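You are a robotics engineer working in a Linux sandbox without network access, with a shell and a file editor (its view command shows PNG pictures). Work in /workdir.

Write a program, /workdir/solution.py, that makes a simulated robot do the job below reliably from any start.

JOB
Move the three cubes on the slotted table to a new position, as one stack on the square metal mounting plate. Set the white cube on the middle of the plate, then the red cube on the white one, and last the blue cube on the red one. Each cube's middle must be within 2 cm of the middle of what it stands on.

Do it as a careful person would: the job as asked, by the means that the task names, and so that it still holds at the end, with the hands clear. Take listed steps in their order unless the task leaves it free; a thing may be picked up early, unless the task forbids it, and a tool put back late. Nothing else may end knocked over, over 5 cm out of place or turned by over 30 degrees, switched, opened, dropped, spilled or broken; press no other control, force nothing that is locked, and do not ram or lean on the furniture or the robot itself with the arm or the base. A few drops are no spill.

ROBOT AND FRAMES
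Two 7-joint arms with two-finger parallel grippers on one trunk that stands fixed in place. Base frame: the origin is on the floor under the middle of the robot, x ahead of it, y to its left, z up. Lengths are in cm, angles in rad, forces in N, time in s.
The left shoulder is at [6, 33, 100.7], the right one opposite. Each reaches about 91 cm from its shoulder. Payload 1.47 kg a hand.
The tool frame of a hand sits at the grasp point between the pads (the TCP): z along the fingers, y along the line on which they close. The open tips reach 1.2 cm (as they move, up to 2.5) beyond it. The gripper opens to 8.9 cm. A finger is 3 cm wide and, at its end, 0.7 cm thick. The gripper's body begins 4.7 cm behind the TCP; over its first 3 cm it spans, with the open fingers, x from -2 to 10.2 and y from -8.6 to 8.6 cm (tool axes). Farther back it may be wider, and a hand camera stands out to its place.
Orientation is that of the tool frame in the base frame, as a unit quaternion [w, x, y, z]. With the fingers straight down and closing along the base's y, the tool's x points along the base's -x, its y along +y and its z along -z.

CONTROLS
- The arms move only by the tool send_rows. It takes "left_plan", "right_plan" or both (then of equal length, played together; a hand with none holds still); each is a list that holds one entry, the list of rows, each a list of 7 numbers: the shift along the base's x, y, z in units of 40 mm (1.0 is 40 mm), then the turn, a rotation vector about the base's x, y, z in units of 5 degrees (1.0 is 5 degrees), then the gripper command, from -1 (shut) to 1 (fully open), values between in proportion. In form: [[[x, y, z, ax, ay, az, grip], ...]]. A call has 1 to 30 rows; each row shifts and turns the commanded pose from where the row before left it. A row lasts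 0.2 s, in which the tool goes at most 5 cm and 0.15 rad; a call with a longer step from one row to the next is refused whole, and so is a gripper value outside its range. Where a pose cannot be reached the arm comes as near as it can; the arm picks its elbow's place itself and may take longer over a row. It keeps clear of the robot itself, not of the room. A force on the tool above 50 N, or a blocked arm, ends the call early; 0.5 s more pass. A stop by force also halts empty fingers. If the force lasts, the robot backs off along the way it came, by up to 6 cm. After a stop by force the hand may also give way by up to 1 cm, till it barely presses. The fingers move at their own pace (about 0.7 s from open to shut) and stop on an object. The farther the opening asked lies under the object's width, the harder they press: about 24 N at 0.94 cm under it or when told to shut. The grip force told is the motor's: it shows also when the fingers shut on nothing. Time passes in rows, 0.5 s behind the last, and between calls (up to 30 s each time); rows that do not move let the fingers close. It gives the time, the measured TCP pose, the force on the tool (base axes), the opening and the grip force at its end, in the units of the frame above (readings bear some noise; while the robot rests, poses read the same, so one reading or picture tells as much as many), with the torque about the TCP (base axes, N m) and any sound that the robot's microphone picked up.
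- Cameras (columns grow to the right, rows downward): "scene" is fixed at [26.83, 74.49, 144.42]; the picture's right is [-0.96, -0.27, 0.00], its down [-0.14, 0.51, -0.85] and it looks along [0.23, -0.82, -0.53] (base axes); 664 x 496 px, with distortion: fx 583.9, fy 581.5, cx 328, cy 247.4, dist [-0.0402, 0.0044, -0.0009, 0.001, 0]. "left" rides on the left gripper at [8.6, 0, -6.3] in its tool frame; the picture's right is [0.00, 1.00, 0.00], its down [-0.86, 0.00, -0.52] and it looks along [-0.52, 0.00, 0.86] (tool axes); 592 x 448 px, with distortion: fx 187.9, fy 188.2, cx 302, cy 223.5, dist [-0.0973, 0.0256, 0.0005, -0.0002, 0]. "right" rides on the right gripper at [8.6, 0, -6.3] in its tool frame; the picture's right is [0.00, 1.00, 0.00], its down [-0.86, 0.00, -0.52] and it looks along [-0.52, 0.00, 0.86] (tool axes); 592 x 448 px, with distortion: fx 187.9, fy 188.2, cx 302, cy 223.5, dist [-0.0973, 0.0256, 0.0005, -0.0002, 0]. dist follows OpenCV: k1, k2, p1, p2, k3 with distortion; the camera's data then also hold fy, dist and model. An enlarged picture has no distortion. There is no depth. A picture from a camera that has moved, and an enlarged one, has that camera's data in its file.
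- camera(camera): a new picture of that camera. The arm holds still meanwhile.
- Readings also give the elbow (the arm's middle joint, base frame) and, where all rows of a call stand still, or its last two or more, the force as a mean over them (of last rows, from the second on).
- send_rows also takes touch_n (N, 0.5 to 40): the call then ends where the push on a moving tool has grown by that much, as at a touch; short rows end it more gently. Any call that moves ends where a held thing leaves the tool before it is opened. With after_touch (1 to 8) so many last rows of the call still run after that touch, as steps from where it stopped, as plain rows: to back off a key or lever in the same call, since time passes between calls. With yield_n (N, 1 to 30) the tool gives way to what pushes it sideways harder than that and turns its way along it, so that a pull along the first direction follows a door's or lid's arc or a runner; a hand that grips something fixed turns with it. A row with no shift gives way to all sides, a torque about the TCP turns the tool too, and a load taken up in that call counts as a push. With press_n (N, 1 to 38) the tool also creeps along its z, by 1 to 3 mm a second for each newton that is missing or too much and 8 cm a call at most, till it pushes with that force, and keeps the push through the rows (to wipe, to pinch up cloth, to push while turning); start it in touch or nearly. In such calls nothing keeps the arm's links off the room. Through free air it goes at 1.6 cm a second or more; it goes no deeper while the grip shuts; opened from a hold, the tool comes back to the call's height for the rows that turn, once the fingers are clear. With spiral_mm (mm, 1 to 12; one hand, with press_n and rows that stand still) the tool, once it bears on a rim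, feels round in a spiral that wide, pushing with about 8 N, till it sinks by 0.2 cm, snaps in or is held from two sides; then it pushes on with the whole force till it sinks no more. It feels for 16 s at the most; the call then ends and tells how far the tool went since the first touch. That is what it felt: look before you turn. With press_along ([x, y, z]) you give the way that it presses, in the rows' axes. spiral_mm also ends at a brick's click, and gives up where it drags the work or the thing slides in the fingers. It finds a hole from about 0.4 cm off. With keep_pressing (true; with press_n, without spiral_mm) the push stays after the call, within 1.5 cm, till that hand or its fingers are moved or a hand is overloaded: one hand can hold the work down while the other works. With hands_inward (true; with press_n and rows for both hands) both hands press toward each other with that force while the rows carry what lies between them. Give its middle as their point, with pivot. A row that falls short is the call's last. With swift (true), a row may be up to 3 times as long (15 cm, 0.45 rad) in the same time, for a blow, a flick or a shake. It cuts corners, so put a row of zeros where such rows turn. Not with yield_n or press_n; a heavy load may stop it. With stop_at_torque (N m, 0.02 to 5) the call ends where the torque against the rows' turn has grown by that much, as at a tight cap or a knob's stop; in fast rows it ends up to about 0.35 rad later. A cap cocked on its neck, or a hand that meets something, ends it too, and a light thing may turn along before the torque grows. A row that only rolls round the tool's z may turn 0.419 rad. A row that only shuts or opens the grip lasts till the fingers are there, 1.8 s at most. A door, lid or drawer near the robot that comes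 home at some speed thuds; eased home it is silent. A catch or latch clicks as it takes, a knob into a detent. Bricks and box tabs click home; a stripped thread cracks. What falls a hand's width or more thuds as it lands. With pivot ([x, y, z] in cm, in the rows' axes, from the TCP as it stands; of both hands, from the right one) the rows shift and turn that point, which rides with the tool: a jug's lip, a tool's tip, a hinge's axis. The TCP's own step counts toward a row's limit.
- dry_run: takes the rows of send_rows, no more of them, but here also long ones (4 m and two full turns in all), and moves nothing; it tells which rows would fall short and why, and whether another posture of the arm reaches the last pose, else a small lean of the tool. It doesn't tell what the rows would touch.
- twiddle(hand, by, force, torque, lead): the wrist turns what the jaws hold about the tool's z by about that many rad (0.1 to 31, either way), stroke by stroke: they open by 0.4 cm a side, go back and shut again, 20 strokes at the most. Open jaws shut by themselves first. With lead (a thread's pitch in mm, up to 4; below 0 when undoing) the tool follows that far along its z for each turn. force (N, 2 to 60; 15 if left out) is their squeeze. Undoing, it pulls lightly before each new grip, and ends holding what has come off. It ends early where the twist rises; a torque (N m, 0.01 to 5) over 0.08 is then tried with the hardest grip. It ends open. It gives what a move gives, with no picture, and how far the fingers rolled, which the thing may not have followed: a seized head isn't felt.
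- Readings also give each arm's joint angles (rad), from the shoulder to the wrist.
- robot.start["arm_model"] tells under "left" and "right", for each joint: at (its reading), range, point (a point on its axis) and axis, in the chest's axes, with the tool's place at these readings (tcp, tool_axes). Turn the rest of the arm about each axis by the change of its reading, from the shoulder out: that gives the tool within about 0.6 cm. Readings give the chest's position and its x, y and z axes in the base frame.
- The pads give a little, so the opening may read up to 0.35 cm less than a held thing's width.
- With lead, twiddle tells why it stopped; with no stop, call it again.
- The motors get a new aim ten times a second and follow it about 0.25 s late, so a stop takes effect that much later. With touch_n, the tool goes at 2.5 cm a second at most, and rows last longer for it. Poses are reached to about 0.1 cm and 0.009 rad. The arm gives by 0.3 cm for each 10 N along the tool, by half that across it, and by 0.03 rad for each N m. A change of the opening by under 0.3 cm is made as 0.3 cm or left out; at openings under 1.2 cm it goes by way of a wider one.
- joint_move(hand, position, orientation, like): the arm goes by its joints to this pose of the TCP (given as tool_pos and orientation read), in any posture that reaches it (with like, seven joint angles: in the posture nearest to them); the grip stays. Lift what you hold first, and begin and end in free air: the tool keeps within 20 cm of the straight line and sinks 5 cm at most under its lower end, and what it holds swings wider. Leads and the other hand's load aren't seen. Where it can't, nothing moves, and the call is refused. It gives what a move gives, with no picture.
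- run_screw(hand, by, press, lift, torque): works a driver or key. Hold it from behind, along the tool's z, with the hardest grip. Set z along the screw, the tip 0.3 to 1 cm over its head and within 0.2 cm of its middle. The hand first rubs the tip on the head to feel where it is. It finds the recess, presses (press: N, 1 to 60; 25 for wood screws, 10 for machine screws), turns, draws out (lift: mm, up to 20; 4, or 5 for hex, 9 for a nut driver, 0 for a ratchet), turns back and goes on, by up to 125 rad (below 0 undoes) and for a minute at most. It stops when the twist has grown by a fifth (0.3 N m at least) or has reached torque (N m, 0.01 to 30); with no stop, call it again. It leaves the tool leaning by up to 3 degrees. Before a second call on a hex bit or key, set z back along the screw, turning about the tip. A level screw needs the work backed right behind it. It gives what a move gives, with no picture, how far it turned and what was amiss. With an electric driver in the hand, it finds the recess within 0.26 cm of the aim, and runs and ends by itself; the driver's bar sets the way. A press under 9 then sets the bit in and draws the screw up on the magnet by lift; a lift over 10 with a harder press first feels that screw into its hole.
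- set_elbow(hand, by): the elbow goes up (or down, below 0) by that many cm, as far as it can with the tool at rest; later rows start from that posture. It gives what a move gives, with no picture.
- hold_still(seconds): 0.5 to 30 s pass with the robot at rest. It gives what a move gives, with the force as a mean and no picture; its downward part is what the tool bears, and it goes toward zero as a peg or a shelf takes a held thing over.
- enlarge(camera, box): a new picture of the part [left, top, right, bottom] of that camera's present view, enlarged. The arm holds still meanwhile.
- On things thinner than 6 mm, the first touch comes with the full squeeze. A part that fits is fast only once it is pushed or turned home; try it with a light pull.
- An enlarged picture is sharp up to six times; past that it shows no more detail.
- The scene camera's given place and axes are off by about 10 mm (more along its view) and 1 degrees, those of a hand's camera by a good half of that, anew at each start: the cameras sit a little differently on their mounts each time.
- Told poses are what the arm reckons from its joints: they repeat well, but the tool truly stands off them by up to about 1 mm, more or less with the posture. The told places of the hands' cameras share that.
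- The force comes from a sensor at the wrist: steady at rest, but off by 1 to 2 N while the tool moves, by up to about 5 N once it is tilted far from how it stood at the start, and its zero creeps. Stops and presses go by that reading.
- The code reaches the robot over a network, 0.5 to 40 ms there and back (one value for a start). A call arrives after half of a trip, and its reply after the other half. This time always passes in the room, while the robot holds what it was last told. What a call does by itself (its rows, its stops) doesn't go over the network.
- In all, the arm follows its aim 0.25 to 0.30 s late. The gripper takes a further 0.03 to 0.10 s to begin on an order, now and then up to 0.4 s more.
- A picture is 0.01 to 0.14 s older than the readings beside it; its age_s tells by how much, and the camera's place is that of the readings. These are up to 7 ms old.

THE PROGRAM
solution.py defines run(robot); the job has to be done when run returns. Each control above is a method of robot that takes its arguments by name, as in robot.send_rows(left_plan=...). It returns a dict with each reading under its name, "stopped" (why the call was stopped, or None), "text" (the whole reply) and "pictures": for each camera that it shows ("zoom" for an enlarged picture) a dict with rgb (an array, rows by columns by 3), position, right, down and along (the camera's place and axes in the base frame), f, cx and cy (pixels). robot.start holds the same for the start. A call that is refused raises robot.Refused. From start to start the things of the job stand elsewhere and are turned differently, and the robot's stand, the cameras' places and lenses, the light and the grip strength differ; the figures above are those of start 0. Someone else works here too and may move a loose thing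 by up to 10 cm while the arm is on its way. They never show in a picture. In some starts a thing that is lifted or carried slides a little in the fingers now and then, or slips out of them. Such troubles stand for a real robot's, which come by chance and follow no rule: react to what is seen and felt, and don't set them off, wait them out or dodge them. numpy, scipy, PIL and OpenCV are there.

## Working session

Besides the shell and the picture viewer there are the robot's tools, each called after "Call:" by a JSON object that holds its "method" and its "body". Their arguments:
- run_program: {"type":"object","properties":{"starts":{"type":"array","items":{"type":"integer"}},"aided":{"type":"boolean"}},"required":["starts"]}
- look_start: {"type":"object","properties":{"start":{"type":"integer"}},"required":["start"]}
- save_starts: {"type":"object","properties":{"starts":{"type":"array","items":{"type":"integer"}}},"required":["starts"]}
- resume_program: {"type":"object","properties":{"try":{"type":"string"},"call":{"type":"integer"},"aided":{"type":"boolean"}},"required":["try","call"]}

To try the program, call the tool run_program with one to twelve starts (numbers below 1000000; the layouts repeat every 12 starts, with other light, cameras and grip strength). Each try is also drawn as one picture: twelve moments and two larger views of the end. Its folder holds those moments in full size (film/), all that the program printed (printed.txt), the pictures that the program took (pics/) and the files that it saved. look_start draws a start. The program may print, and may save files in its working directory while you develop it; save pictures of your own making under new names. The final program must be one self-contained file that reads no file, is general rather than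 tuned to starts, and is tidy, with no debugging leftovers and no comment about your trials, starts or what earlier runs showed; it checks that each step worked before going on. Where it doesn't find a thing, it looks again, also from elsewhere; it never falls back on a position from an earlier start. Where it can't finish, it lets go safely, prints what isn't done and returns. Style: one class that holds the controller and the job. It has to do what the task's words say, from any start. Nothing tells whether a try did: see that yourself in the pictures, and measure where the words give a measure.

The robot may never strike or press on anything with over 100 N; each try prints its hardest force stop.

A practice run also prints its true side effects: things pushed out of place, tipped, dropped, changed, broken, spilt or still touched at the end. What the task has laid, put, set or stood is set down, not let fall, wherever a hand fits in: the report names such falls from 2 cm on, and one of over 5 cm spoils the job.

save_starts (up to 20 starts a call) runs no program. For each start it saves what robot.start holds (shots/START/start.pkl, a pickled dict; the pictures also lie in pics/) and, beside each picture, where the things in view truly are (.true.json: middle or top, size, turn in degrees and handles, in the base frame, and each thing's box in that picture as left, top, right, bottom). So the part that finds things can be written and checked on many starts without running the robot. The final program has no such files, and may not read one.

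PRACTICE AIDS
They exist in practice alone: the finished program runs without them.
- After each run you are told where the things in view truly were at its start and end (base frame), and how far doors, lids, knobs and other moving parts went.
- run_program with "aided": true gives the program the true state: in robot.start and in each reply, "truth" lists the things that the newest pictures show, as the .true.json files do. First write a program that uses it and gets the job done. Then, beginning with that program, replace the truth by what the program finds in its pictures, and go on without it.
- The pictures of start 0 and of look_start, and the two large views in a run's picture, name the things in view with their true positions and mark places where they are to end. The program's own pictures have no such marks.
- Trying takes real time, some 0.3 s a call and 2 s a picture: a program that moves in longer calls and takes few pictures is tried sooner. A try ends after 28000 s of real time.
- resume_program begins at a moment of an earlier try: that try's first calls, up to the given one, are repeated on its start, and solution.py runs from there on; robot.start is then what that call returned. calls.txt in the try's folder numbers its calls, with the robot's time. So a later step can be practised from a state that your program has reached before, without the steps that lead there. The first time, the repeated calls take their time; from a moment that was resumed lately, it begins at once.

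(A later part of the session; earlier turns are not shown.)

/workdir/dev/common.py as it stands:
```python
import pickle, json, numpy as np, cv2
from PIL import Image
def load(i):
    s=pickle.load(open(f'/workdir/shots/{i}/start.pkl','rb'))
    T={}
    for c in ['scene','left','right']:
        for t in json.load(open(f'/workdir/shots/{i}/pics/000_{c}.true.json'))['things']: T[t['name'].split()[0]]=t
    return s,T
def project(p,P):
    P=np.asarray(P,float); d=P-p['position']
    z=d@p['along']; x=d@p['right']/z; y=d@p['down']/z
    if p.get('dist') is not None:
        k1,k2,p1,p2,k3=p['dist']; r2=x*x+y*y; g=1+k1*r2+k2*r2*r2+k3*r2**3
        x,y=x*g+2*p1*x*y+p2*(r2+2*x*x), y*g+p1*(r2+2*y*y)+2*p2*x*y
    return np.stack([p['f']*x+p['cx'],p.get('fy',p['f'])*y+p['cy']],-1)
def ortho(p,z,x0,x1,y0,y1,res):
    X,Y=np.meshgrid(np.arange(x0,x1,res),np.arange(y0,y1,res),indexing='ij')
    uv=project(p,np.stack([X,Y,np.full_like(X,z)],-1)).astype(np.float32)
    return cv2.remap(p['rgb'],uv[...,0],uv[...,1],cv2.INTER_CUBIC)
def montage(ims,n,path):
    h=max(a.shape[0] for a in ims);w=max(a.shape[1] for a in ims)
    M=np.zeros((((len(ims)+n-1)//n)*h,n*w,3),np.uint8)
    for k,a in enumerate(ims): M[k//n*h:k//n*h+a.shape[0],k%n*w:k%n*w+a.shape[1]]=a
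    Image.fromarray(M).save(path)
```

View /workdir/pics/plate_ortho.png

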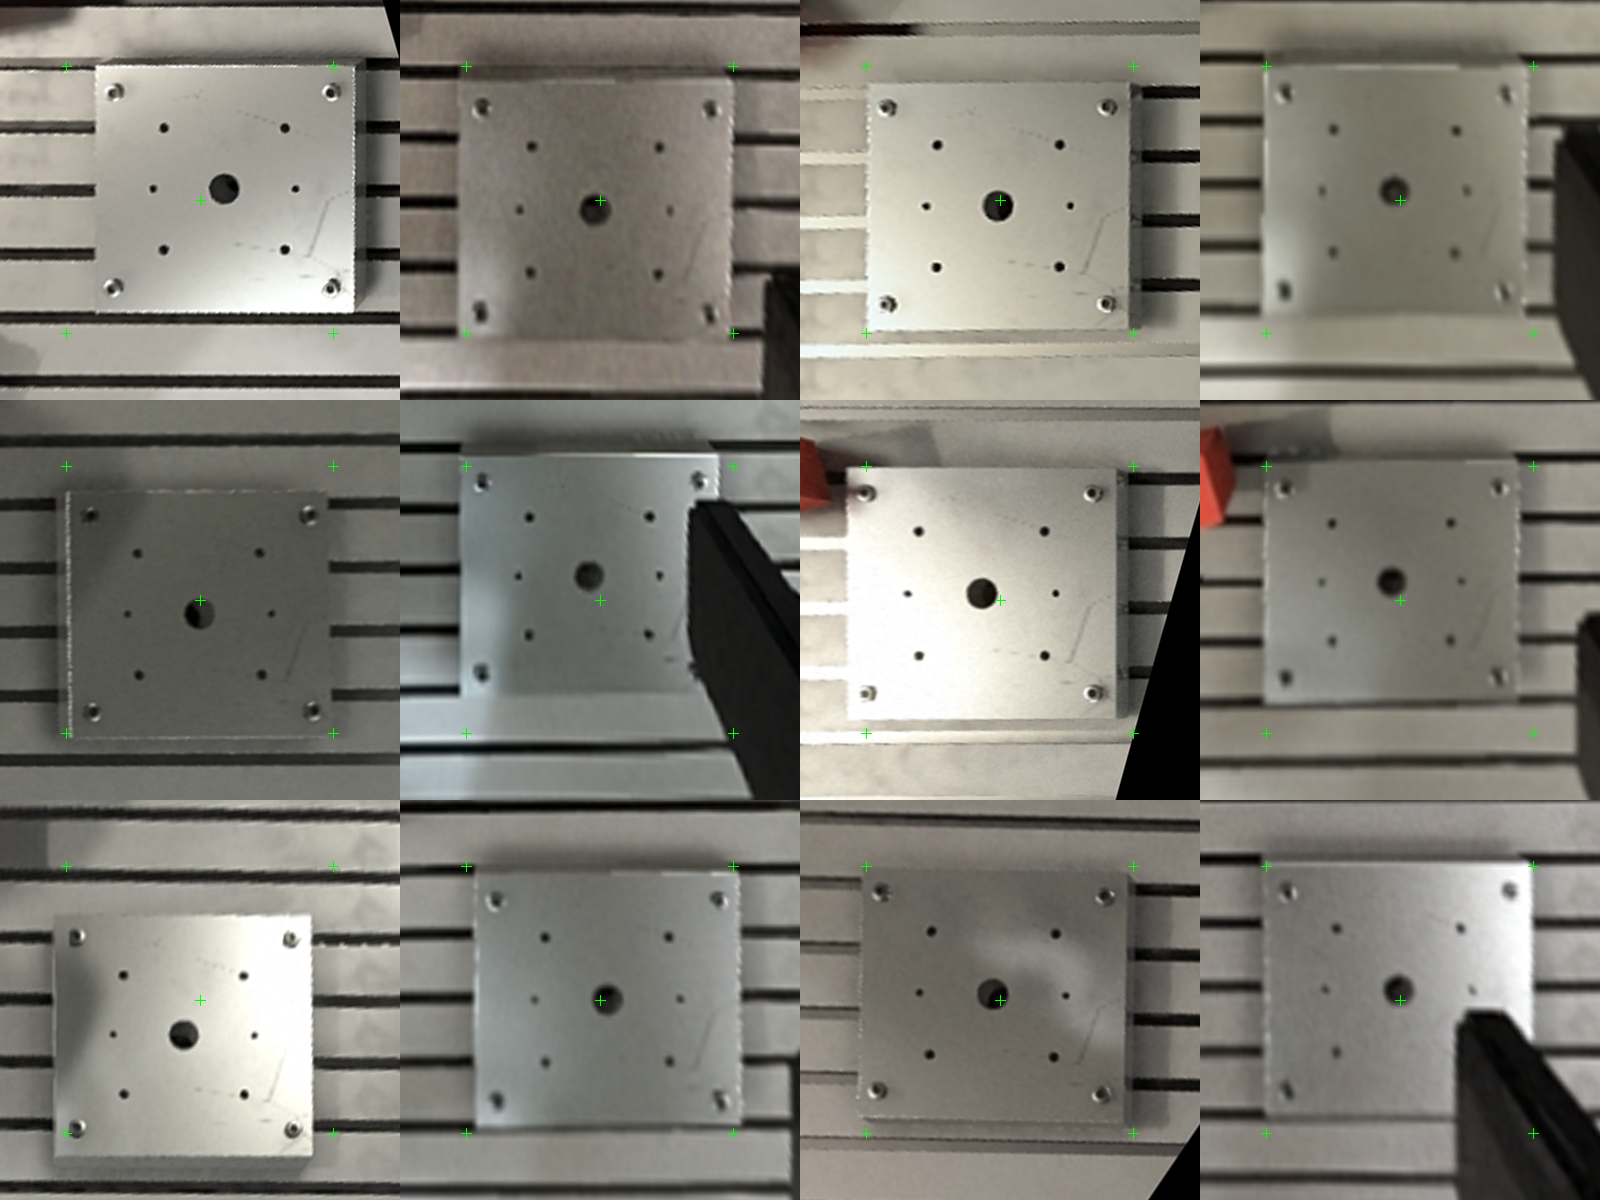

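View /workdir/pics/white_crops.png

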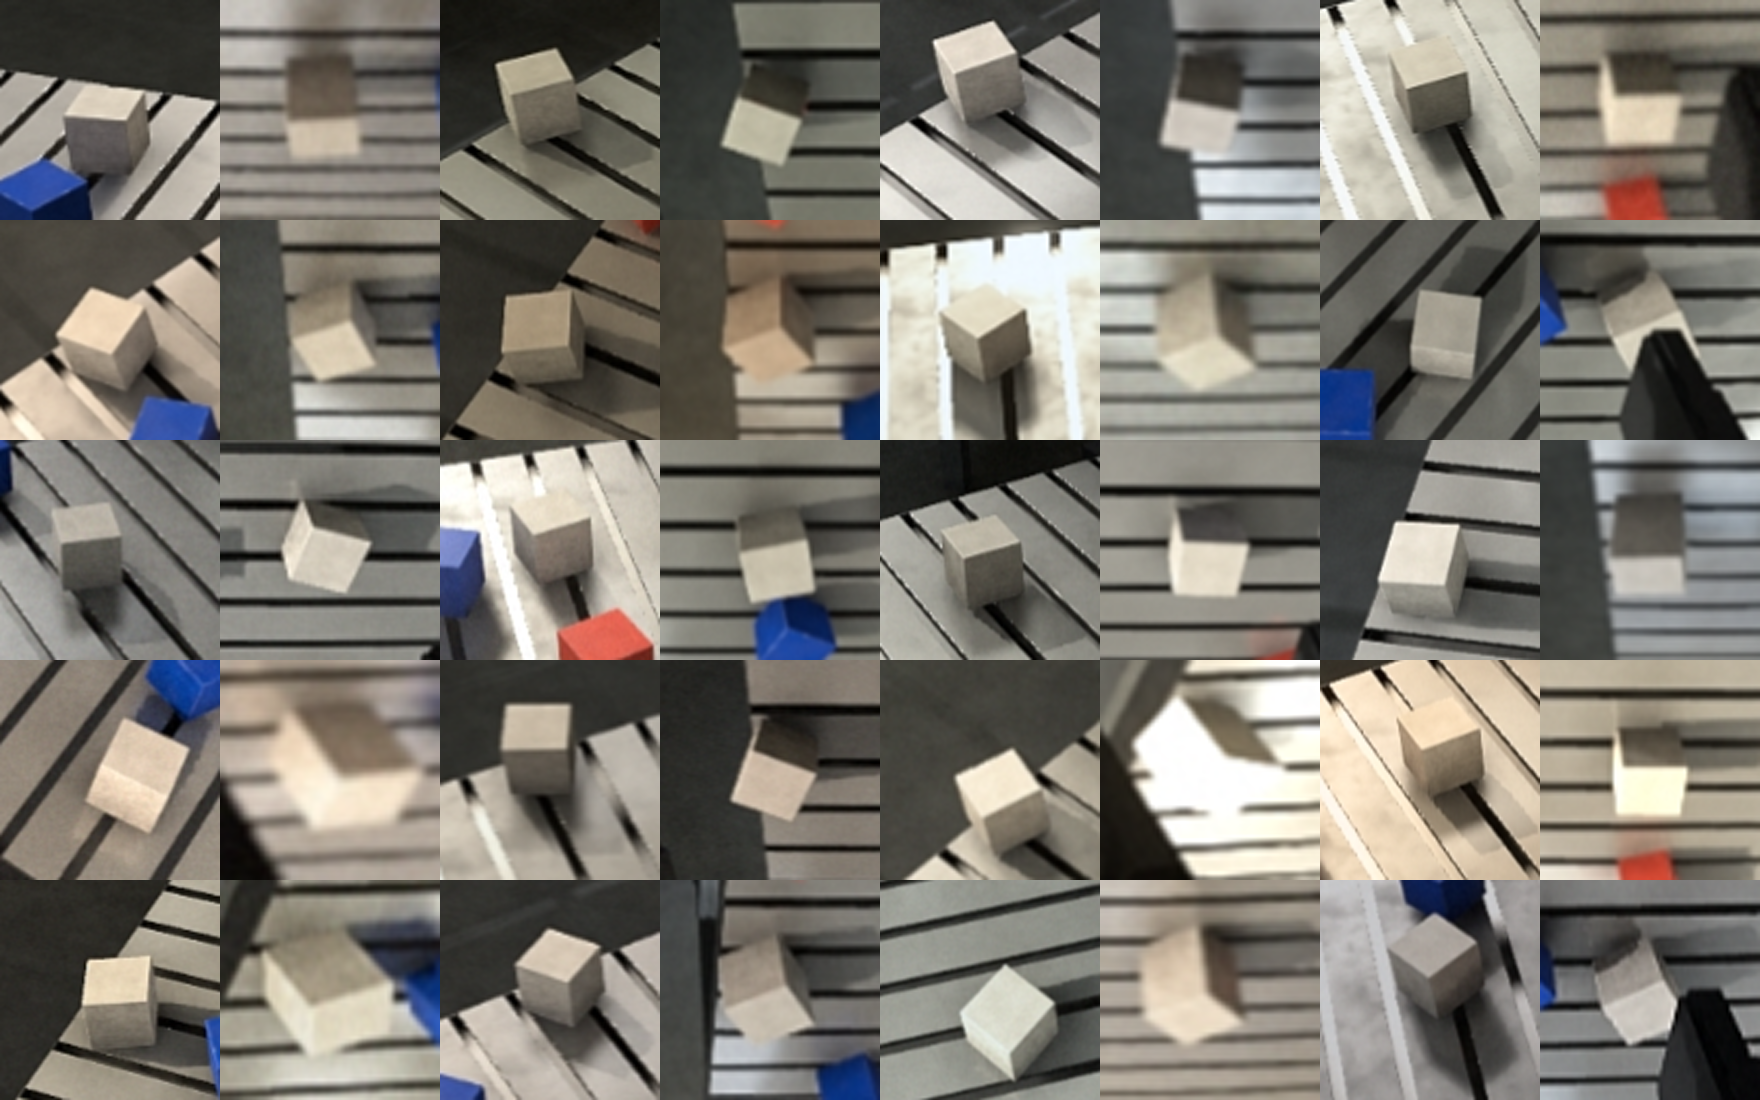

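```bash
cd /workdir; cat > solution.py <<'EOF'
import numpy as np, time
from scipy.spatial.transform import Rotation as R
def rot(yaw,tilt):
    return R.from_euler('z',yaw,degrees=True)*R.from_euler('y',-tilt,degrees=True)*R.from_matrix(np.diag([-1.,1,-1]))
def run(robot):
    st={'r':robot.start}
    def pose(h):
        q=st['r'][h+'_orientation']; return np.array(st['r'][h+'_tool_pos']),R.from_quat([*q[1:],q[0]])
    def rows(h,p,Q,g,n=None):
        p0,Q0=pose(h); d=np.array(p)-p0; w=(Q*Q0.inv()).as_rotvec()
        n=n or int(max(1,np.ceil(np.linalg.norm(d)/4),np.ceil(np.linalg.norm(w)/.13)))
        return [[*(d/n/4).tolist(),*(np.degrees(w)/n/5).tolist(),g]]*n
    def show(r,tag):
        print('---',tag,[k for k in r if k not in robot.start],list(r.get('pictures',{})),r.get('stopped')); print(r['text'])
    def go(h,p,Q,g=1,**k):
        t=time.time(); r=getattr(robot,'send_rows')(**{h+'_plan':[rows(h,p,Q,g)]},**k); st['r']=r; show(r,f'go {h} {p} {time.time()-t:.1f}s'); return r
    print(robot.start.get('truth'))
    T={t['name'].split()[0]:t for t in robot.start['truth']}
    for p,y,t in [((77.6,-14.1,88),7,0),((77.6,-14.1,88),7,20),((83.8,-9.3,88),37,30),((83.8,-9.3,88),37,0),((61,25,90),45,30),((50,-10,88),170,0),((50,-10,88),-120,0),((50,-10,88),100,0)]:
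        r=robot.dry_run(right_plan=[rows('right',p,rot(y,t),1,10)]); print(p,y,t,{k:v for k,v in r.items()})
    go('left',(40,35,115),rot(0,0))
    go('right',(55,-12,120),rot(0,-10))
    r=robot.camera(camera='right'); show(r,'cam')
    r=robot.enlarge(camera='right',box=[180,100,420,280]); show(r,'enl'); print({k:(v if k!='rgb' else v.shape) for k,v in r['pictures']['zoom'].items()})
    r=robot.enlarge(camera='scene',box=[150,200,250,300]); show(r,'enl'); print({k:(v if k!='rgb' else v.shape) for k,v in r['pictures']['zoom'].items()})
    c=np.array(T['red']['centre']); y=(T['red']['yaw']+45)%90-45
    go('right',c+[0,0,12],rot(y,0)); robot.camera(camera='right')
    r=robot.enlarge(camera='right',box=[222,140,382,300]); print({k:(v if k!='rgb' else v.shape) for k,v in r['pictures']['zoom'].items()})
    go('right',c+[0,0,6],rot(y,0)); robot.camera(camera='right')
    go('right',c+[0,0,.5],rot(y,0)); robot.camera(camera='right')
    go('right',c+[0,0,.5],rot(y,0),-1); robot.camera(camera='right')
    go('right',c+[0,0,12],rot(y,0),-1); robot.camera(camera='right'); robot.camera(camera='scene')
    show(robot.hold_still(seconds=1),'hold')
    go('right',c+[0,0,2],rot(y,0),-1)
    go('right',c+[0,0,-1],rot(y,0),-1,touch_n=4)
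    p,Q=pose('right')
    go('right',p,Q,1)
    go('right',p+[0,0,12],Q,1)
    r=robot.camera(camera='right'); print(r['truth'])
EOF
```

```text
(no output)
```

Call:
{"method": "run_program", "body": {"starts": [0], "aided": true}}

```text
start 0: the program ran to its end; ended at 18 s after 31 calls; force stops 0; side effects: none; picture: runs/002_start0/film.png
truly, at the start (base frame, cm): white cube middle [77.6, -14.1, 87.5], turned -173.0 degrees; mounting plate top [61.5, 24.8, 86.5], turned 90.0 degrees; red cube middle [47.8, 1.6, 87.5], turned 73.0 degrees; blue cube middle [76.9, -2.1, 87.5], turned 156.0 degrees
truly, at the end (base frame, cm): white cube middle [77.6, -14.1, 87.5], turned -173.0 degrees; mounting plate top [61.5, 24.8, 86.5], turned 90.0 degrees; red cube middle [47.8, 1.7, 87.5], turned 73.0 degrees; blue cube middle [76.9, -2.1, 87.5], turned 156.0 degrees
h as was asked; the commanded pose now lies on the row's line, as far along as the tool got
--- go right [47.88  1.66 88.03] 0.6s ['left_mean force', 'right_mean force', "right joints allow a turn about the tool's z of"] [] None
time_s: 16.4
left_tool_pos: [40.01, 35.02, 115.04]
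left_orientation: [-0.001, 0.0, 1.0, 0.0]
left_contact_force: [-0.1, -0.1, 0.0]
left_mean force: [-0.04, -0.11, 0.04]
left_ft_torque: [0.0, -0.01, 0.0]
left_gripper_width: 8.9
left_gripper_force: 0.1
left_joint angles: [1.025, -0.63, -0.688, 1.897, -0.389, 1.745, -2.773]
left_elbow: [1.59, 46.7, 126.8]
right_tool_pos: [47.8, 1.53, 88.05]
right_orientation: [0.0, 0.148, 0.989, 0.002]
right_contact_force: [0.3, 0.1, 0.0]
right_mean force: [0.24, 0.02, 0.04]
right_ft_torque: [-0.02, 0.03, 0.01]
right_gripper_width: 8.9
right_gripper_force: 0.2
right_joint angles: [1.264, 0.398, -0.642, 1.871, 0.29, 0.963, -2.353]
right_elbow: [13.59, -19.39, 126.1]
right joints allow a turn about the tool's z of: [5.934, -0.698]
chest position: [-0.0, -0.02, 100.71]
chest axes: [[1.0, 0.0, 0.0], [0.0, 1.0, 0.0], [0.0, 0.0, 1.0]]
--- go right [ 47.88   1.66 100.03] 0.9s ["right joints allow a turn about the tool's z of"] [] None
time_s: 17.5
left_tool_pos: [40.02, 35.02, 115.04]
left_orientation: [-0.001, 0.0, 1.0, 0.0]
left_contact_force: [0.1, 0.0, -0.1]
left_ft_torque: [-0.01, 0.01, 0.0]
left_gripper_width: 8.9
left_gripper_force: 0.0
left_joint angles: [1.025, -0.63, -0.688, 1.897, -0.389, 1.745, -2.773]
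left_elbow: [1.59, 46.7, 126.8]
right_tool_pos: [47.89, 1.65, 99.88]
right_orientation: [-0.001, 0.148, 0.989, -0.002]
right_contact_force: [0.2, -0.3, -0.4]
right_ft_torque: [0.04, 0.01, 0.0]
right_gripper_width: 8.9
right_gripper_force: 0.1
right_joint angles: [1.248, 0.281, -0.642, 1.655, 0.175, 1.267, -2.272]
right_elbow: [12.9, -22.4, 127.7]
right joints allow a turn about the tool's z of: [5.76, -0.698]
chest position: [0.01, -0.02, 100.71]
chest axes: [[1.0, 0.0, -0.0001], [0.0, 1.0, -0.0001], [0.0001, 0.0001, 1.0]]
[{'name': 'white cube', 'centre': [77.6, -14.1, 87.5], 'size': [5.0, 5.0, 5.0], 'yaw': -173.0, 'tilt': 0, 'foot_top_z': [85.0, 90.0]}, {'name': 'mounting plate', 'top': [61.5, 24.8, 86.5], 'size': [15.0, 14.0], 'yaw': 90.0}, {'name': 'red cube', 'centre': [47.8, 1.7, 87.5], 'size': [5.0, 5.0, 5.0], 'yaw': 73.0, 'tilt': 0, 'foot_top_z': [85.0, 90.0]}, {'name': 'blue cube', 'centre': [76.9, -2.1, 87.5], 'size': [5.0, 5.0, 5.0], 'yaw': 156.0, 'tilt': 0, 'foot_top_z': [85.0, 90.0]}]
```

```bash
cd /workdir/runs/002_start0; ls . pics film; cat calls.txt | cut -c1-200; grep -v -E '^(left_|chest|right_elbow|right_ft)' printed.txt | cut -c1-900 | head -150
```

```text
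.:
calls.txt
film
film.png
pics
printed.txt
solution.py

film:
00_0s.png
01_0s.png
02_6s.png
03_6s.png
04_6s.png
05_11s.png
06_11s.png
07_16s.png
08_16s.png
09_16s.png
10_18s.png
11_18s.png

pics:
000_left.json
000_left.png
000_right.json
000_right.png
000_scene.json
000_scene.png
011_right.json
011_right.png
012_zoom.json
012_zoom.png
013_zoom.json
013_zoom.png
016_right.json
016_right.png
017_zoom.json
017_zoom.png
019_right.json
019_right.png
021_right.json
021_right.png
023_right.json
023_right.png
025_right.json
025_right.png
026_scene.json
026_scene.png
033_right.json
033_right.png
1 0.1 s dry_run
2 0.1 s dry_run
3 0.1 s dry_run
4 0.1 s dry_run
5 0.1 s dry_run
6 0.1 s dry_run
7 0.1 s dry_run
8 0.1 s dry_run
9 1.8 s send_rows
10 3.9 s send_rows
11 3.9 s camera
12 3.9 s enlarge
13 3.9 s enlarge
14 6.0 s send_rows
15 6.0 s camera
16 6.0 s enlarge
17 7.0 s send_rows
18 7.0 s camera
19 8.2 s send_rows
20 8.2 s camera
21 9.6 s send_rows
22 9.6 s camera
23 10.8 s send_rows
24 10.8 s camera
25 10.8 s camera
26 12.3 s hold_still
27 13.6 s send_rows
28 15.2 s send_rows
29 16.4 s send_rows
30 17.5 s send_rows
31 17.5 s camera
[{'name': 'white cube', 'centre': [77.6, -14.1, 87.5], 'size': [5.0, 5.0, 5.0], 'yaw': -173.0, 'tilt': 0, 'foot_top_z': [85.0, 90.0]}, {'name': 'mounting plate', 'top': [61.5, 24.8, 86.5], 'size': [15.0, 14.0], 'yaw': 90.0}, {'name': 'red cube', 'centre': [47.8, 1.6, 87.5], 'size': [5.0, 5.0, 5.0], 'yaw': 73.0, 'tilt': 0, 'foot_top_z': [85.0, 90.0]}, {'name': 'blue cube', 'centre': [76.9, -2.1, 87.5], 'size': [5.0, 5.0, 5.0], 'yaw': 156.0, 'tilt': 0, 'foot_top_z': [85.0, 90.0]}]
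(77.6, -14.1, 88) 7 0 {'stopped': None, 'text': 'right hand would fall short: row 10 (row 10: the arm is stretched; short by 3.4 cm and 0.0 rad; no clear posture reaches the last pose from here; it does with the tool turned by [0.419, -0.314, 0.0] rad about the base axes)', 'right hand would fall short': 'row 10 (row 10: the arm is stretched; short by 3.4 cm and 0.0 rad; no clear posture reaches the last pose from here; it does with the tool turned by [0.419, -0.314, 0.0] rad about the base axes)', 'truth': [{'name': 'white cube', 'centre': [77.6, -14.1, 87.5], 'size': [5.0, 5.0, 5.0], 'yaw': -173.0, 'tilt': 0, 'foot_top_z': [85.0, 90.0]}, {'name': 'mounting plate', 'top': [61.5, 24.8, 86.5], 'size': [15.0, 14.0], 'yaw': 90.0}, {'name': 'red cube', 'centre': [47.8, 1.6, 87.5], 'size': [5.0, 5.0, 5.0], 'yaw': 73.0, 'tilt': 0, 'foot_top_z': [85.0, 90.0]}, {'name': 'blue cube', 'centre': [7
(77.6, -14.1, 88) 7 20 {'stopped': None, 'text': 'every row is in reach', 'every row is in reach': '', 'truth': [{'name': 'white cube', 'centre': [77.6, -14.1, 87.5], 'size': [5.0, 5.0, 5.0], 'yaw': -173.0, 'tilt': 0, 'foot_top_z': [85.0, 90.0]}, {'name': 'mounting plate', 'top': [61.5, 24.8, 86.5], 'size': [15.0, 14.0], 'yaw': 90.0}, {'name': 'red cube', 'centre': [47.8, 1.6, 87.5], 'size': [5.0, 5.0, 5.0], 'yaw': 73.0, 'tilt': 0, 'foot_top_z': [85.0, 90.0]}, {'name': 'blue cube', 'centre': [76.9, -2.1, 87.5], 'size': [5.0, 5.0, 5.0], 'yaw': 156.0, 'tilt': 0, 'foot_top_z': [85.0, 90.0]}], 'pictures': {}}
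(83.8, -9.3, 88) 37 30 {'stopped': None, 'text': 'right hand would fall short: row 10 (row 10: joint 7 at its end (1 is at the shoulder); short by 2.8 cm and 0.035 rad; another posture of the arm reaches the last pose)', 'right hand would fall short': 'row 10 (row 10: joint 7 at its end (1 is at the shoulder); short by 2.8 cm and 0.035 rad; another posture of the arm reaches the last pose)', 'truth': [{'name': 'white cube', 'centre': [77.6, -14.1, 87.5], 'size': [5.0, 5.0, 5.0], 'yaw': -173.0, 'tilt': 0, 'foot_top_z': [85.0, 90.0]}, {'name': 'mounting plate', 'top': [61.5, 24.8, 86.5], 'size': [15.0, 14.0], 'yaw': 90.0}, {'name': 'red cube', 'centre': [47.8, 1.6, 87.5], 'size': [5.0, 5.0, 5.0], 'yaw': 73.0, 'tilt': 0, 'foot_top_z': [85.0, 90.0]}, {'name': 'blue cube', 'centre': [76.9, -2.1, 87.5], 'size': [5.0, 5.0, 5.0], 'yaw': 156.0, 'tilt': 0, 'foot_top_z': [85.0, 90.0]}], 'pictures':
(83.8, -9.3, 88) 37 0 {'stopped': None, 'text': 'right hand would fall short: row 8, 9, 10 (row 8: joint 7 at its end (1 is at the shoulder); short by 1.7 cm and 0.017 rad; no clear posture reaches the last pose from here)', 'right hand would fall short': 'row 8, 9, 10 (row 8: joint 7 at its end (1 is at the shoulder); short by 1.7 cm and 0.017 rad; no clear posture reaches the last pose from here)', 'truth': [{'name': 'white cube', 'centre': [77.6, -14.1, 87.5], 'size': [5.0, 5.0, 5.0], 'yaw': -173.0, 'tilt': 0, 'foot_top_z': [85.0, 90.0]}, {'name': 'mounting plate', 'top': [61.5, 24.8, 86.5], 'size': [15.0, 14.0], 'yaw': 90.0}, {'name': 'red cube', 'centre': [47.8, 1.6, 87.5], 'size': [5.0, 5.0, 5.0], 'yaw': 73.0, 'tilt': 0, 'foot_top_z': [85.0, 90.0]}, {'name': 'blue cube', 'centre': [76.9, -2.1, 87.5], 'size': [5.0, 5.0, 5.0], 'yaw': 156.0, 'tilt': 0, 'foot_top_z': [85.0, 90.0]}], 'p
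(61, 25, 90) 45 30 {'stopped': None, 'text': 'every row is in reach', 'every row is in reach': '', 'truth': [{'name': 'white cube', 'centre': [77.6, -14.1, 87.5], 'size': [5.0, 5.0, 5.0], 'yaw': -173.0, 'tilt': 0, 'foot_top_z': [85.0, 90.0]}, {'name': 'mounting plate', 'top': [61.5, 24.8, 86.5], 'size': [15.0, 14.0], 'yaw': 90.0}, {'name': 'red cube', 'centre': [47.8, 1.6, 87.5], 'size': [5.0, 5.0, 5.0], 'yaw': 73.0, 'tilt': 0, 'foot_top_z': [85.0, 90.0]}, {'name': 'blue cube', 'centre': [76.9, -2.1, 87.5], 'size': [5.0, 5.0, 5.0], 'yaw': 156.0, 'tilt': 0, 'foot_top_z': [85.0, 90.0]}], 'pictures': {}}
(50, -10, 88) 170 0 {'stopped': None, 'text': 'right hand would fall short: row 6, 7, 8, 9, 10 (row 6: joint 7 at its end (1 is at the shoulder); short by 2.8 cm and 0.279 rad; another posture of the arm reaches the last pose)', 'right hand would fall short': 'row 6, 7, 8, 9, 10 (row 6: joint 7 at its end (1 is at the shoulder); short by 2.8 cm and 0.279 rad; another posture of the arm reaches the last pose)', 'truth': [{'name': 'white cube', 'centre': [77.6, -14.1, 87.5], 'size': [5.0, 5.0, 5.0], 'yaw': -173.0, 'tilt': 0, 'foot_top_z': [85.0, 90.0]}, {'name': 'mounting plate', 'top': [61.5, 24.8, 86.5], 'size': [15.0, 14.0], 'yaw': 90.0}, {'name': 'red cube', 'centre': [47.8, 1.6, 87.5], 'size': [5.0, 5.0, 5.0], 'yaw': 73.0, 'tilt': 0, 'foot_top_z': [85.0, 90.0]}, {'name': 'blue cube', 'centre': [76.9, -2.1, 87.5], 'size': [5.0, 5.0, 5.0], 'yaw': 156.0, 'tilt': 0, 'foot_top_z': [85.0, 9
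(50, -10, 88) -120 0 {'stopped': None, 'text': 'every row is in reach', 'every row is in reach': '', 'truth': [{'name': 'white cube', 'centre': [77.6, -14.1, 87.5], 'size': [5.0, 5.0, 5.0], 'yaw': -173.0, 'tilt': 0, 'foot_top_z': [85.0, 90.0]}, {'name': 'mounting plate', 'top': [61.5, 24.8, 86.5], 'size': [15.0, 14.0], 'yaw': 90.0}, {'name': 'red cube', 'centre': [47.8, 1.6, 87.5], 'size': [5.0, 5.0, 5.0], 'yaw': 73.0, 'tilt': 0, 'foot_top_z': [85.0, 90.0]}, {'name': 'blue cube', 'centre': [76.9, -2.1, 87.5], 'size': [5.0, 5.0, 5.0], 'yaw': 156.0, 'tilt': 0, 'foot_top_z': [85.0, 90.0]}], 'pictures': {}}
(50, -10, 88) 100 0 {'stopped': None, 'text': 'right hand would fall short: row 8, 9, 10 (row 8: joint 7 at its end (1 is at the shoulder); short by 1.2 cm and 0.07 rad; another posture of the arm reaches the last pose)', 'right hand would fall short': 'row 8, 9, 10 (row 8: joint 7 at its end (1 is at the shoulder); short by 1.2 cm and 0.07 rad; another posture of the arm reaches the last pose)', 'truth': [{'name': 'white cube', 'centre': [77.6, -14.1, 87.5], 'size': [5.0, 5.0, 5.0], 'yaw': -173.0, 'tilt': 0, 'foot_top_z': [85.0, 90.0]}, {'name': 'mounting plate', 'top': [61.5, 24.8, 86.5], 'size': [15.0, 14.0], 'yaw': 90.0}, {'name': 'red cube', 'centre': [47.8, 1.6, 87.5], 'size': [5.0, 5.0, 5.0], 'yaw': 73.0, 'tilt': 0, 'foot_top_z': [85.0, 90.0]}, {'name': 'blue cube', 'centre': [76.9, -2.1, 87.5], 'size': [5.0, 5.0, 5.0], 'yaw': 156.0, 'tilt': 0, 'foot_top_z': [85.0, 90.0]}], 'pictu
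--- go left (40, 35, 115) 1.0s ["left joints allow a turn about the tool's z of"] [] None
time_s: 1.8
right_tool_pos: [34.4, -18.76, 110.56]
right_orientation: [0.0, -0.001, 1.0, 0.001]
right_contact_force: [0.1, 0.0, -0.2]
right_gripper_width: 8.9
right_gripper_force: 0.0
right_joint angles: [1.082, -0.604, -0.422, 2.128, -0.234, 1.574, -2.417]
left joints allow a turn about the tool's z of: [1.222, -6.283]
--- go right (55, -12, 120) 1.2s ['right hand out of reach, approached as far as the arm can', "right joints allow a turn about the tool's z of"] [] None
time_s: 3.9
right_tool_pos: [53.3, -12.53, 119.18]
right_orientation: [-0.079, -0.001, 0.997, 0.0]
right_contact_force: [0.3, 0.1, 0.2]
right_gripper_width: 8.9
right_gripper_force: 0.0
right_joint angles: [0.562, 0.66, -0.66, 0.442, 0.503, 2.257, -2.861]
right hand out of reach, approached as far as the arm can: row 6 (row 6: the arm is stretched; short by 2.0 cm and 0.017 rad)
right joints allow a turn about the tool's z of: [5.934, -0.175]
--- cam ['taken'] ['right'] None
taken
--- enl ['2.29 times; it has an f, cx and cy of its own'] ['zoom'] None
2.29 times; it has an f, cx and cy of its own
{'position': array([ 45.8 , -12.63, 126.78]), 'right': array([ 2.e-04,  1.e+00, -2.e-04]), 'down': array([ 9.264e-01, -1.000e-04,  3.766e-01]), 'along': array([ 3.766e-01, -2.000e-04, -9.264e-01]), 'f': 430.5, 'cx': 301.0, 'cy': 309.7, 'age_s': 0.029, 'rgb': (450, 592, 3)}
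--- enl ['4.94 times; it has an f, cx and cy of its own'] ['zoom'] None
4.94 times; it has an f, cx and cy of its own
{'position': array([ 26.83,  74.49, 144.42]), 'right': array([-0.9634, -0.2682,  0.    ]), 'down': array([-0.1425,  0.5116, -0.8473]), 'along': array([ 0.2273, -0.8163, -0.5311]), 'f': 2882.2, 'cx': 966.2, 'cy': 235.6, 'age_s': 0.076, 'rgb': (498, 664, 3)}
--- go right [47.8  1.6 99.5] 1.2s ["right joints allow a turn about the tool's z of"] [] None
time_s: 6.0
right_tool_pos: [47.77, 1.54, 99.51]
right_orientation: [-0.001, 0.149, 0.989, -0.001]
right_contact_force: [0.4, 0.0, 0.1]
right_gripper_width: 8.9
right_gripper_force: 0.1
right_joint angles: [1.267, 0.281, -0.661, 1.67, 0.18, 1.255, -2.276]
right joints allow a turn about the tool's z of: [5.76, -0.698]
{'position': array([ 39.52,   4.  , 105.81]), 'right': array([ 0.2944,  0.9557, -0.0024]), 'down': array([ 0.8188, -0.2508,  0.5165]), 'along': array([ 0.493 , -0.154 , -0.8563]), 'f': 511.5, 'cx': 295.7, 'cy': 235.5, 'age_s': 0.052, 'rgb': (450, 592, 3)}
--- go right [47.8  1.6 93.5] 0.6s ["right joints allow a turn about the tool's z of"] [] None
time_s: 7.0
right_tool_pos: [47.73, 1.69, 93.54]
right_orientation: [0.0, 0.148, 0.989, 0.001]
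right_contact_force: [0.2, 0.0, 0.1]
right_gripper_width: 8.9
right_gripper_force: 0.1
right_joint angles: [1.288, 0.332, -0.675, 1.792, 0.232, 1.098, -2.311]
right joints allow a turn about the tool's z of: [5.934, -0.698]
--- go right [47.8  1.6 88. ] 0.6s ["right joints allow a turn about the tool's z of"] [] None
time_s: 8.2
right_tool_pos: [47.86, 1.54, 87.91]
right_orientation: [0.0, 0.148, 0.989, 0.001]
right_contact_force: [0.4, 0.1, 0.1]
right_gripper_width: 8.9
right_gripper_force: 0.0
right_joint angles: [1.281, 0.408, -0.663, 1.868, 0.302, 0.965, -2.361]
right joints allow a turn about the tool's z of: [5.934, -0.698]
--- go right [47.8  1.6 88. ] 1.0s ["right joints allow a turn about the tool's z of"] [] None
time_s: 9.6
right_tool_pos: [47.75, 1.62, 88.05]
right_orientation: [0.0, 0.148, 0.989, 0.002]
right_contact_force: [0.1, 0.1, 0.0]
right_gripper_width: 4.99
right_gripper_force: 23.7
right_joint angles: [1.283, 0.405, -0.663, 1.869, 0.3, 0.967, -2.358]
right joints allow a turn about the tool's z of: [5.934, -0.698]
--- go right [47.8  1.6 99.5] 1.0s ["right joints allow a turn about the tool's z of"] [] None
time_s: 10.8
right_tool_pos: [47.81, 1.61, 99.47]
right_orientation: [0.0, 0.147, 0.989, -0.003]
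right_contact_force: [0.0, 0.0, -0.7]
right_gripper_width: 4.99
right_gripper_force: 23.7
right_joint angles: [1.269, 0.286, -0.665, 1.667, 0.182, 1.257, -2.279]
right joints allow a turn about the tool's z of: [5.76, -0.698]
--- hold ['left_mean force', 'right_mean force'] [] None
time_s: 12.3
right_tool_pos: [47.85, 1.6, 99.47]
right_orientation: [0.0, 0.148, 0.989, -0.002]
right_contact_force: [0.4, -0.2, -0.4]
right_mean force: [0.43, -0.12, -0.45]
right_gripper_width: 4.99
right_gripper_force: 23.8
right_joint angles: [1.269, 0.286, -0.667, 1.665, 0.183, 1.257, -2.279]
--- go right [47.8  1.6 89.5] 1.1s ["right joints allow a turn about the tool's z of"] [] None
time_s: 13.6
right_tool_pos: [47.8, 1.61, 89.54]
right_orientation: [0.0, 0.148, 0.989, 0.002]
right_contact_force: [0.0, -0.2, -0.5]
right_gripper_width: 4.99
right_gripper_force: 24.1
right_joint angles: [1.281, 0.38, -0.663, 1.852, 0.278, 1.0, -2.344]
right joints allow a turn about the tool's z of: [5.934, -0.698]
--- go right [47.8  1.6 86.5] 1.3s ["right joints allow a turn about the tool's z of", 'stopped in row 1 (right hand)'] [] stopped in row 1 (right hand): the force on the tool changed by as much as was asked; the commanded pose now lies on the row's line, as far along as the tool got
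time_s: 15.2
right_tool_pos: [47.88, 1.66, 88.03]
right_orientation: [0.0, 0.148, 0.989, 0.002]
right_contact_force: [0.4, 0.0, 0.1]
right_gripper_width: 4.99
right_gripper_force: 24.0
right_joint angles: [1.262, 0.403, -0.641, 1.864, 0.291, 0.965, -2.353]
right joints allow a turn about the tool's z of: [5.934, -0.698]
stopped in row 1 (right hand): the force on the tool changed by as much as was asked; the commanded pose now lies on the row's line, as far along as the tool got
--- go right [47.88  1.66 88.03] 0.6s ['left_mean force', 'right_mean force', "right joints allow a turn about the tool's z of"] [] None
time_s: 16.4
right_tool_pos: [47.8, 1.53, 88.05]
right_orientation: [0.0, 0.148, 0.989, 0.002]
right_contact_force: [0.3, 0.1, 0.0]
right_mean force: [0.24, 0.02, 0.04]
right_gripper_width: 8.9
right_gripper_force: 0.2
right_joint angles: [1.264, 0.398, -0.642, 1.871, 0.29, 0.963, -2.353]
right joints allow a turn about the tool's z of: [5.934, -0.698]
--- go right [ 47.88   1.66 100.03] 0.9s ["right joints allow a turn about the tool's z of"] [] None
time_s: 17.5
right_tool_pos: [47.89, 1.65, 99.88]
right_orientation: [-0.001, 0.148, 0.989, -0.002]
right_contact_force: [0.2, -0.3, -0.4]
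right_gripper_width: 8.9
right_gripper_force: 0.1
right_joint angles: [1.248, 0.281, -0.642, 1.655, 0.175, 1.267, -2.272]
right joints allow a turn about the tool's z of: [5.76, -0.698]
[{'name': 'white cube', 'centre': [77.6, -14.1, 87.5], 'size': [5.0, 5.0, 5.0], 'yaw': -173.0, 'tilt': 0, 'foot_top_z': [85.0, 90.0]}, {'name': 'mounting plate', 'top': [61.5, 24.8, 86.5], 'size': [15.0, 14.0], 'yaw': 90.0}, {'name': 'red cube', 'centre': [47.8, 1.7, 87.5], 'size': [5.0, 5.0, 5.0], 'yaw': 73.0, 'tilt': 0, 'foot_top_z': [85.0, 90.0]}, {'name': 'blue cube', 'centre': [76.9, -2.1, 87.5], 'size': [5.0, 5.0, 5.0], 'yaw': 156.0, 'tilt': 0, 'foot_top_z': [85.0, 90.0]}]
```

View /workdir/runs/002_start0/film.png

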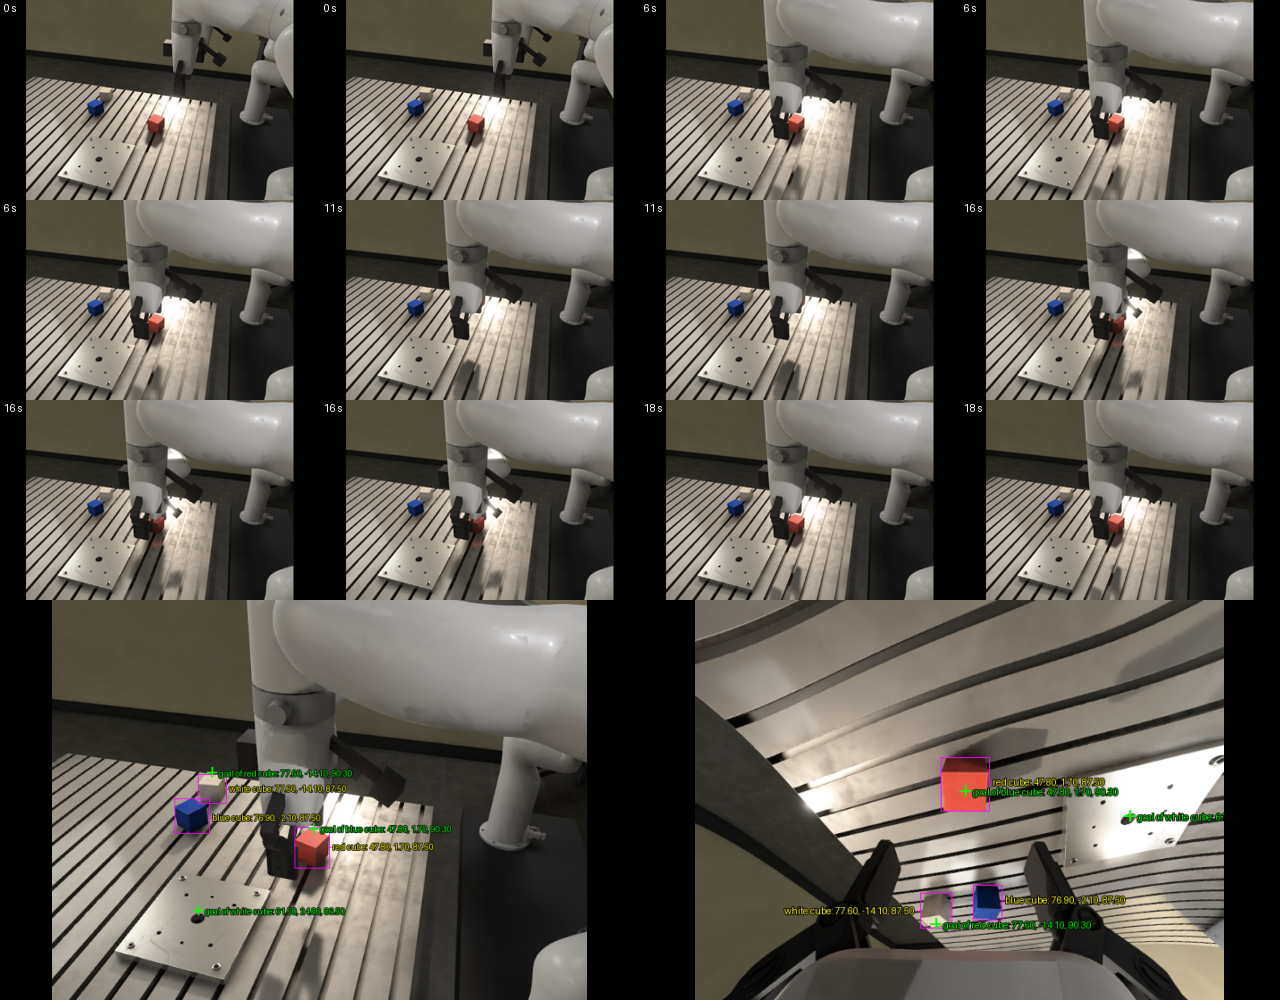

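```bash
cd /workdir; cat > dev/mont.py <<'EOF'
import sys
from common import *
out=sys.argv[1]; n=int(sys.argv[2]); sc=float(sys.argv[3])
ims=[]
for f in sys.argv[4:]:
    a=np.array(Image.open(f).convert('RGB')); a=cv2.resize(a,None,fx=sc,fy=sc,interpolation=cv2.INTER_AREA)
    cv2.putText(a,'/'.join(f.split('/')[-3::2]),(4,14),0,.45,(0,255,0),1); ims.append(a)
montage(ims,n,out)
EOF
python3 dev/mont.py pics/t.png 3 0.9 runs/002_start0/pics/0{11,12,13,16,17,19,21,23,25}*.png
```

```text
(no output)
```

View /workdir/pics/t.png

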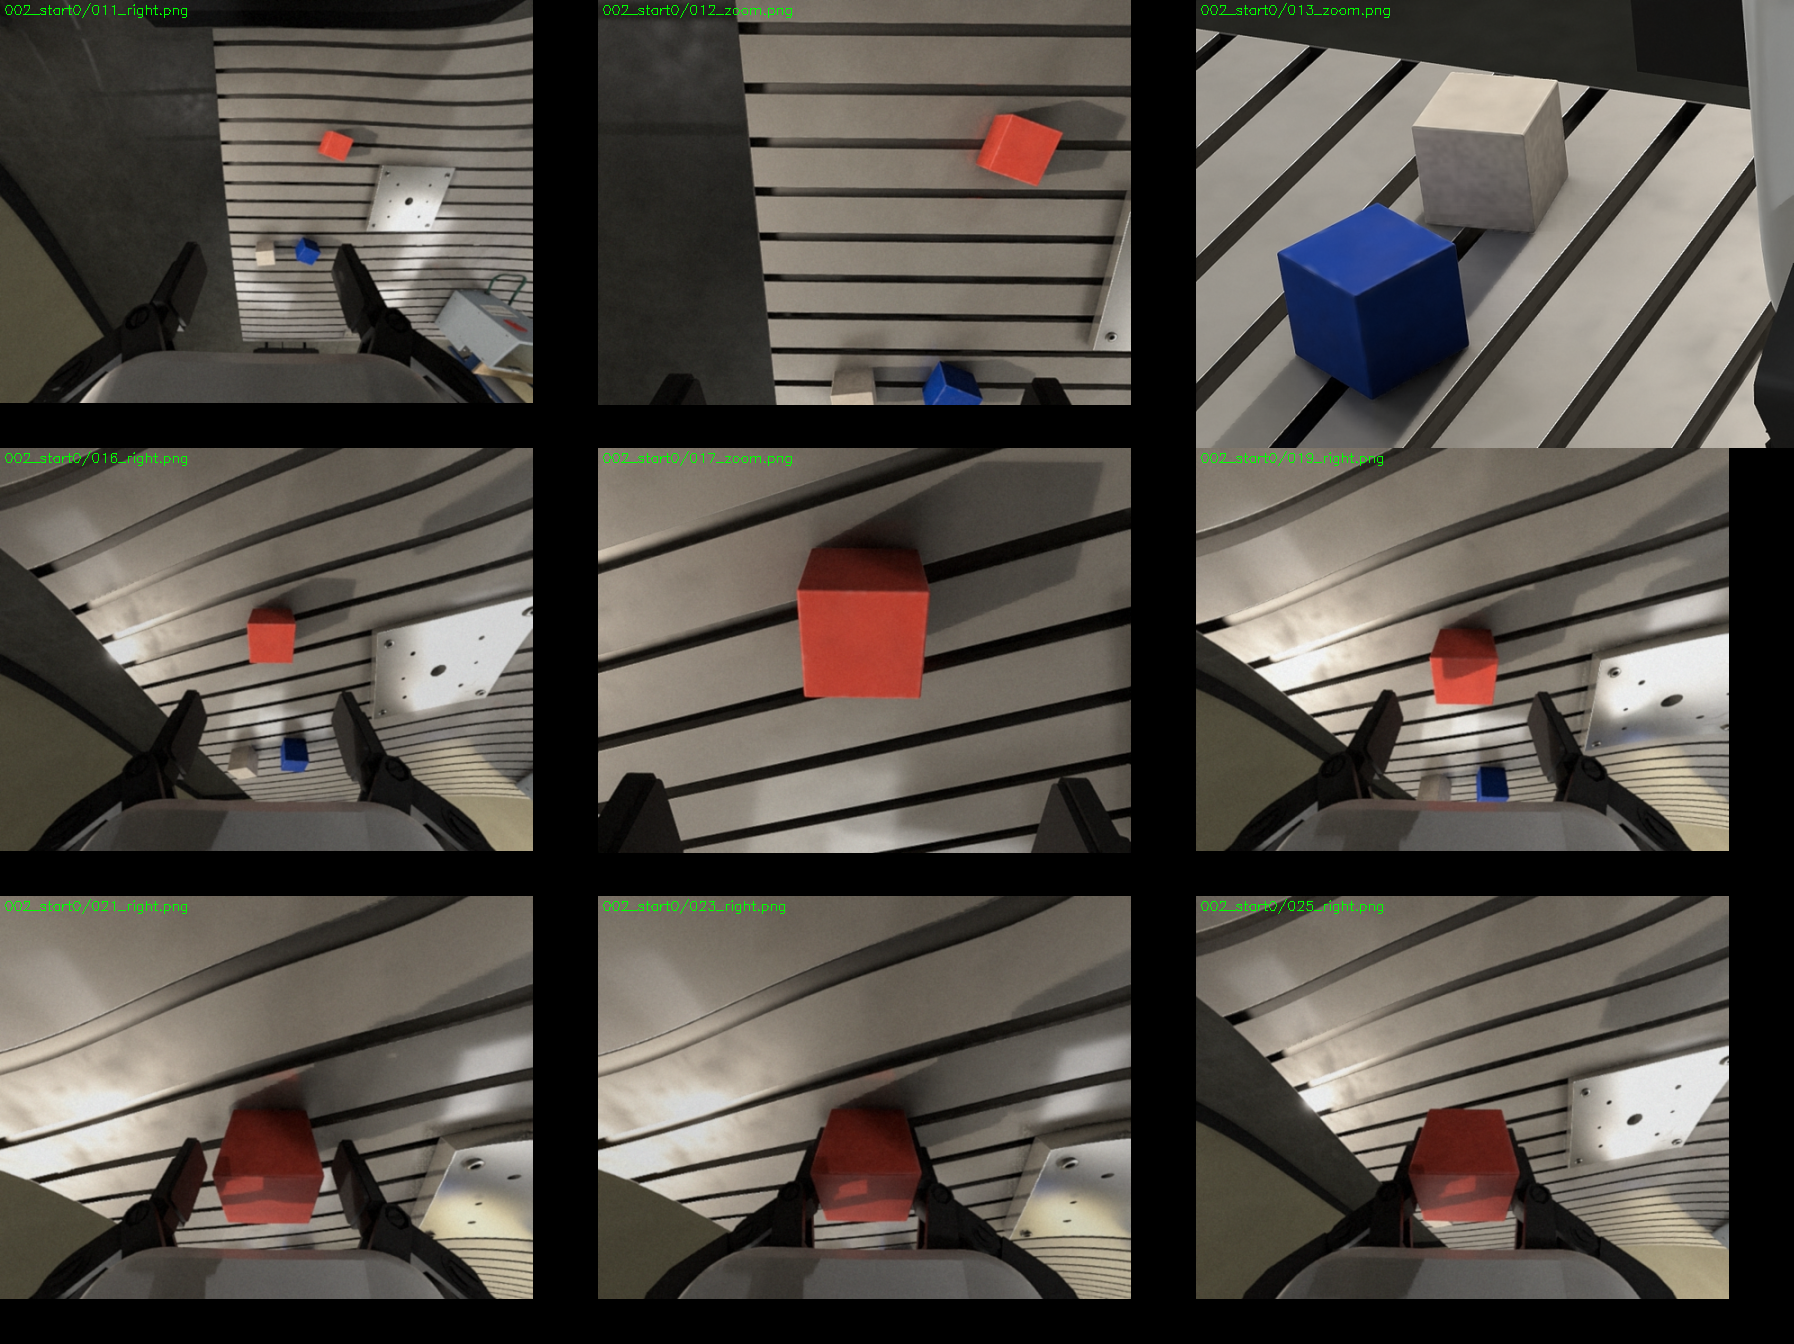

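```bash
cd /workdir/dev; cat > b.py <<'EOF'
from common import *
ims=[]
def plane(p,o,a,b,ra,rb,res=0.06):
    A,B=np.meshgrid(np.arange(*ra,res),np.arange(*rb,res)[::-1])
    P=np.array(o)+A[...,None]*np.array(a)+B[...,None]*np.array(b)
    uv=project(p,P).astype(np.float32); im=cv2.remap(p['rgb'],uv[...,0],uv[...,1],cv2.INTER_CUBIC)
    im=(255*(im/255.)**.55).astype(np.uint8)
    for g in range(-30,40,2):
        c=(0,255,0) if g==0 else ((255,255,0) if g%10==0 else (90,140,255))
        x=int((g-ra[0])/res); y=int((rb[1]-g)/res)
        ov=im.copy(); cv2.line(ov,(x,0),(x,im.shape[0]),c,1); cv2.line(ov,(0,y),(im.shape[1],y),c,1); im=cv2.addWeighted(im,.6,ov,.4,0)
    return im
for i in (0,6):
    s,T=load(i); ims.append(plane(s['pictures']['scene'],s['left_tool_pos'],[-1,0,0],[0,0,1],(-12,16),(-6,34)))
for i,h in ((11,'left'),(11,'right')):
    s,T=load(i); ims.append(plane(s['pictures']['scene'],s[h+'_tool_pos'],[0,1,0],[0,0,1],(-14,14),(-6,34)))
montage(ims,4,'../pics/t.png')
ims=[]
for i in (0,3,7,11):
    s,T=load(i); ims.append(ortho(s['pictures']['left'],85,0,150,-50,130,0.3))
montage(ims,2,'../pics/t2.png')
EOF
python3 b.py
```

```text
(no output)
```

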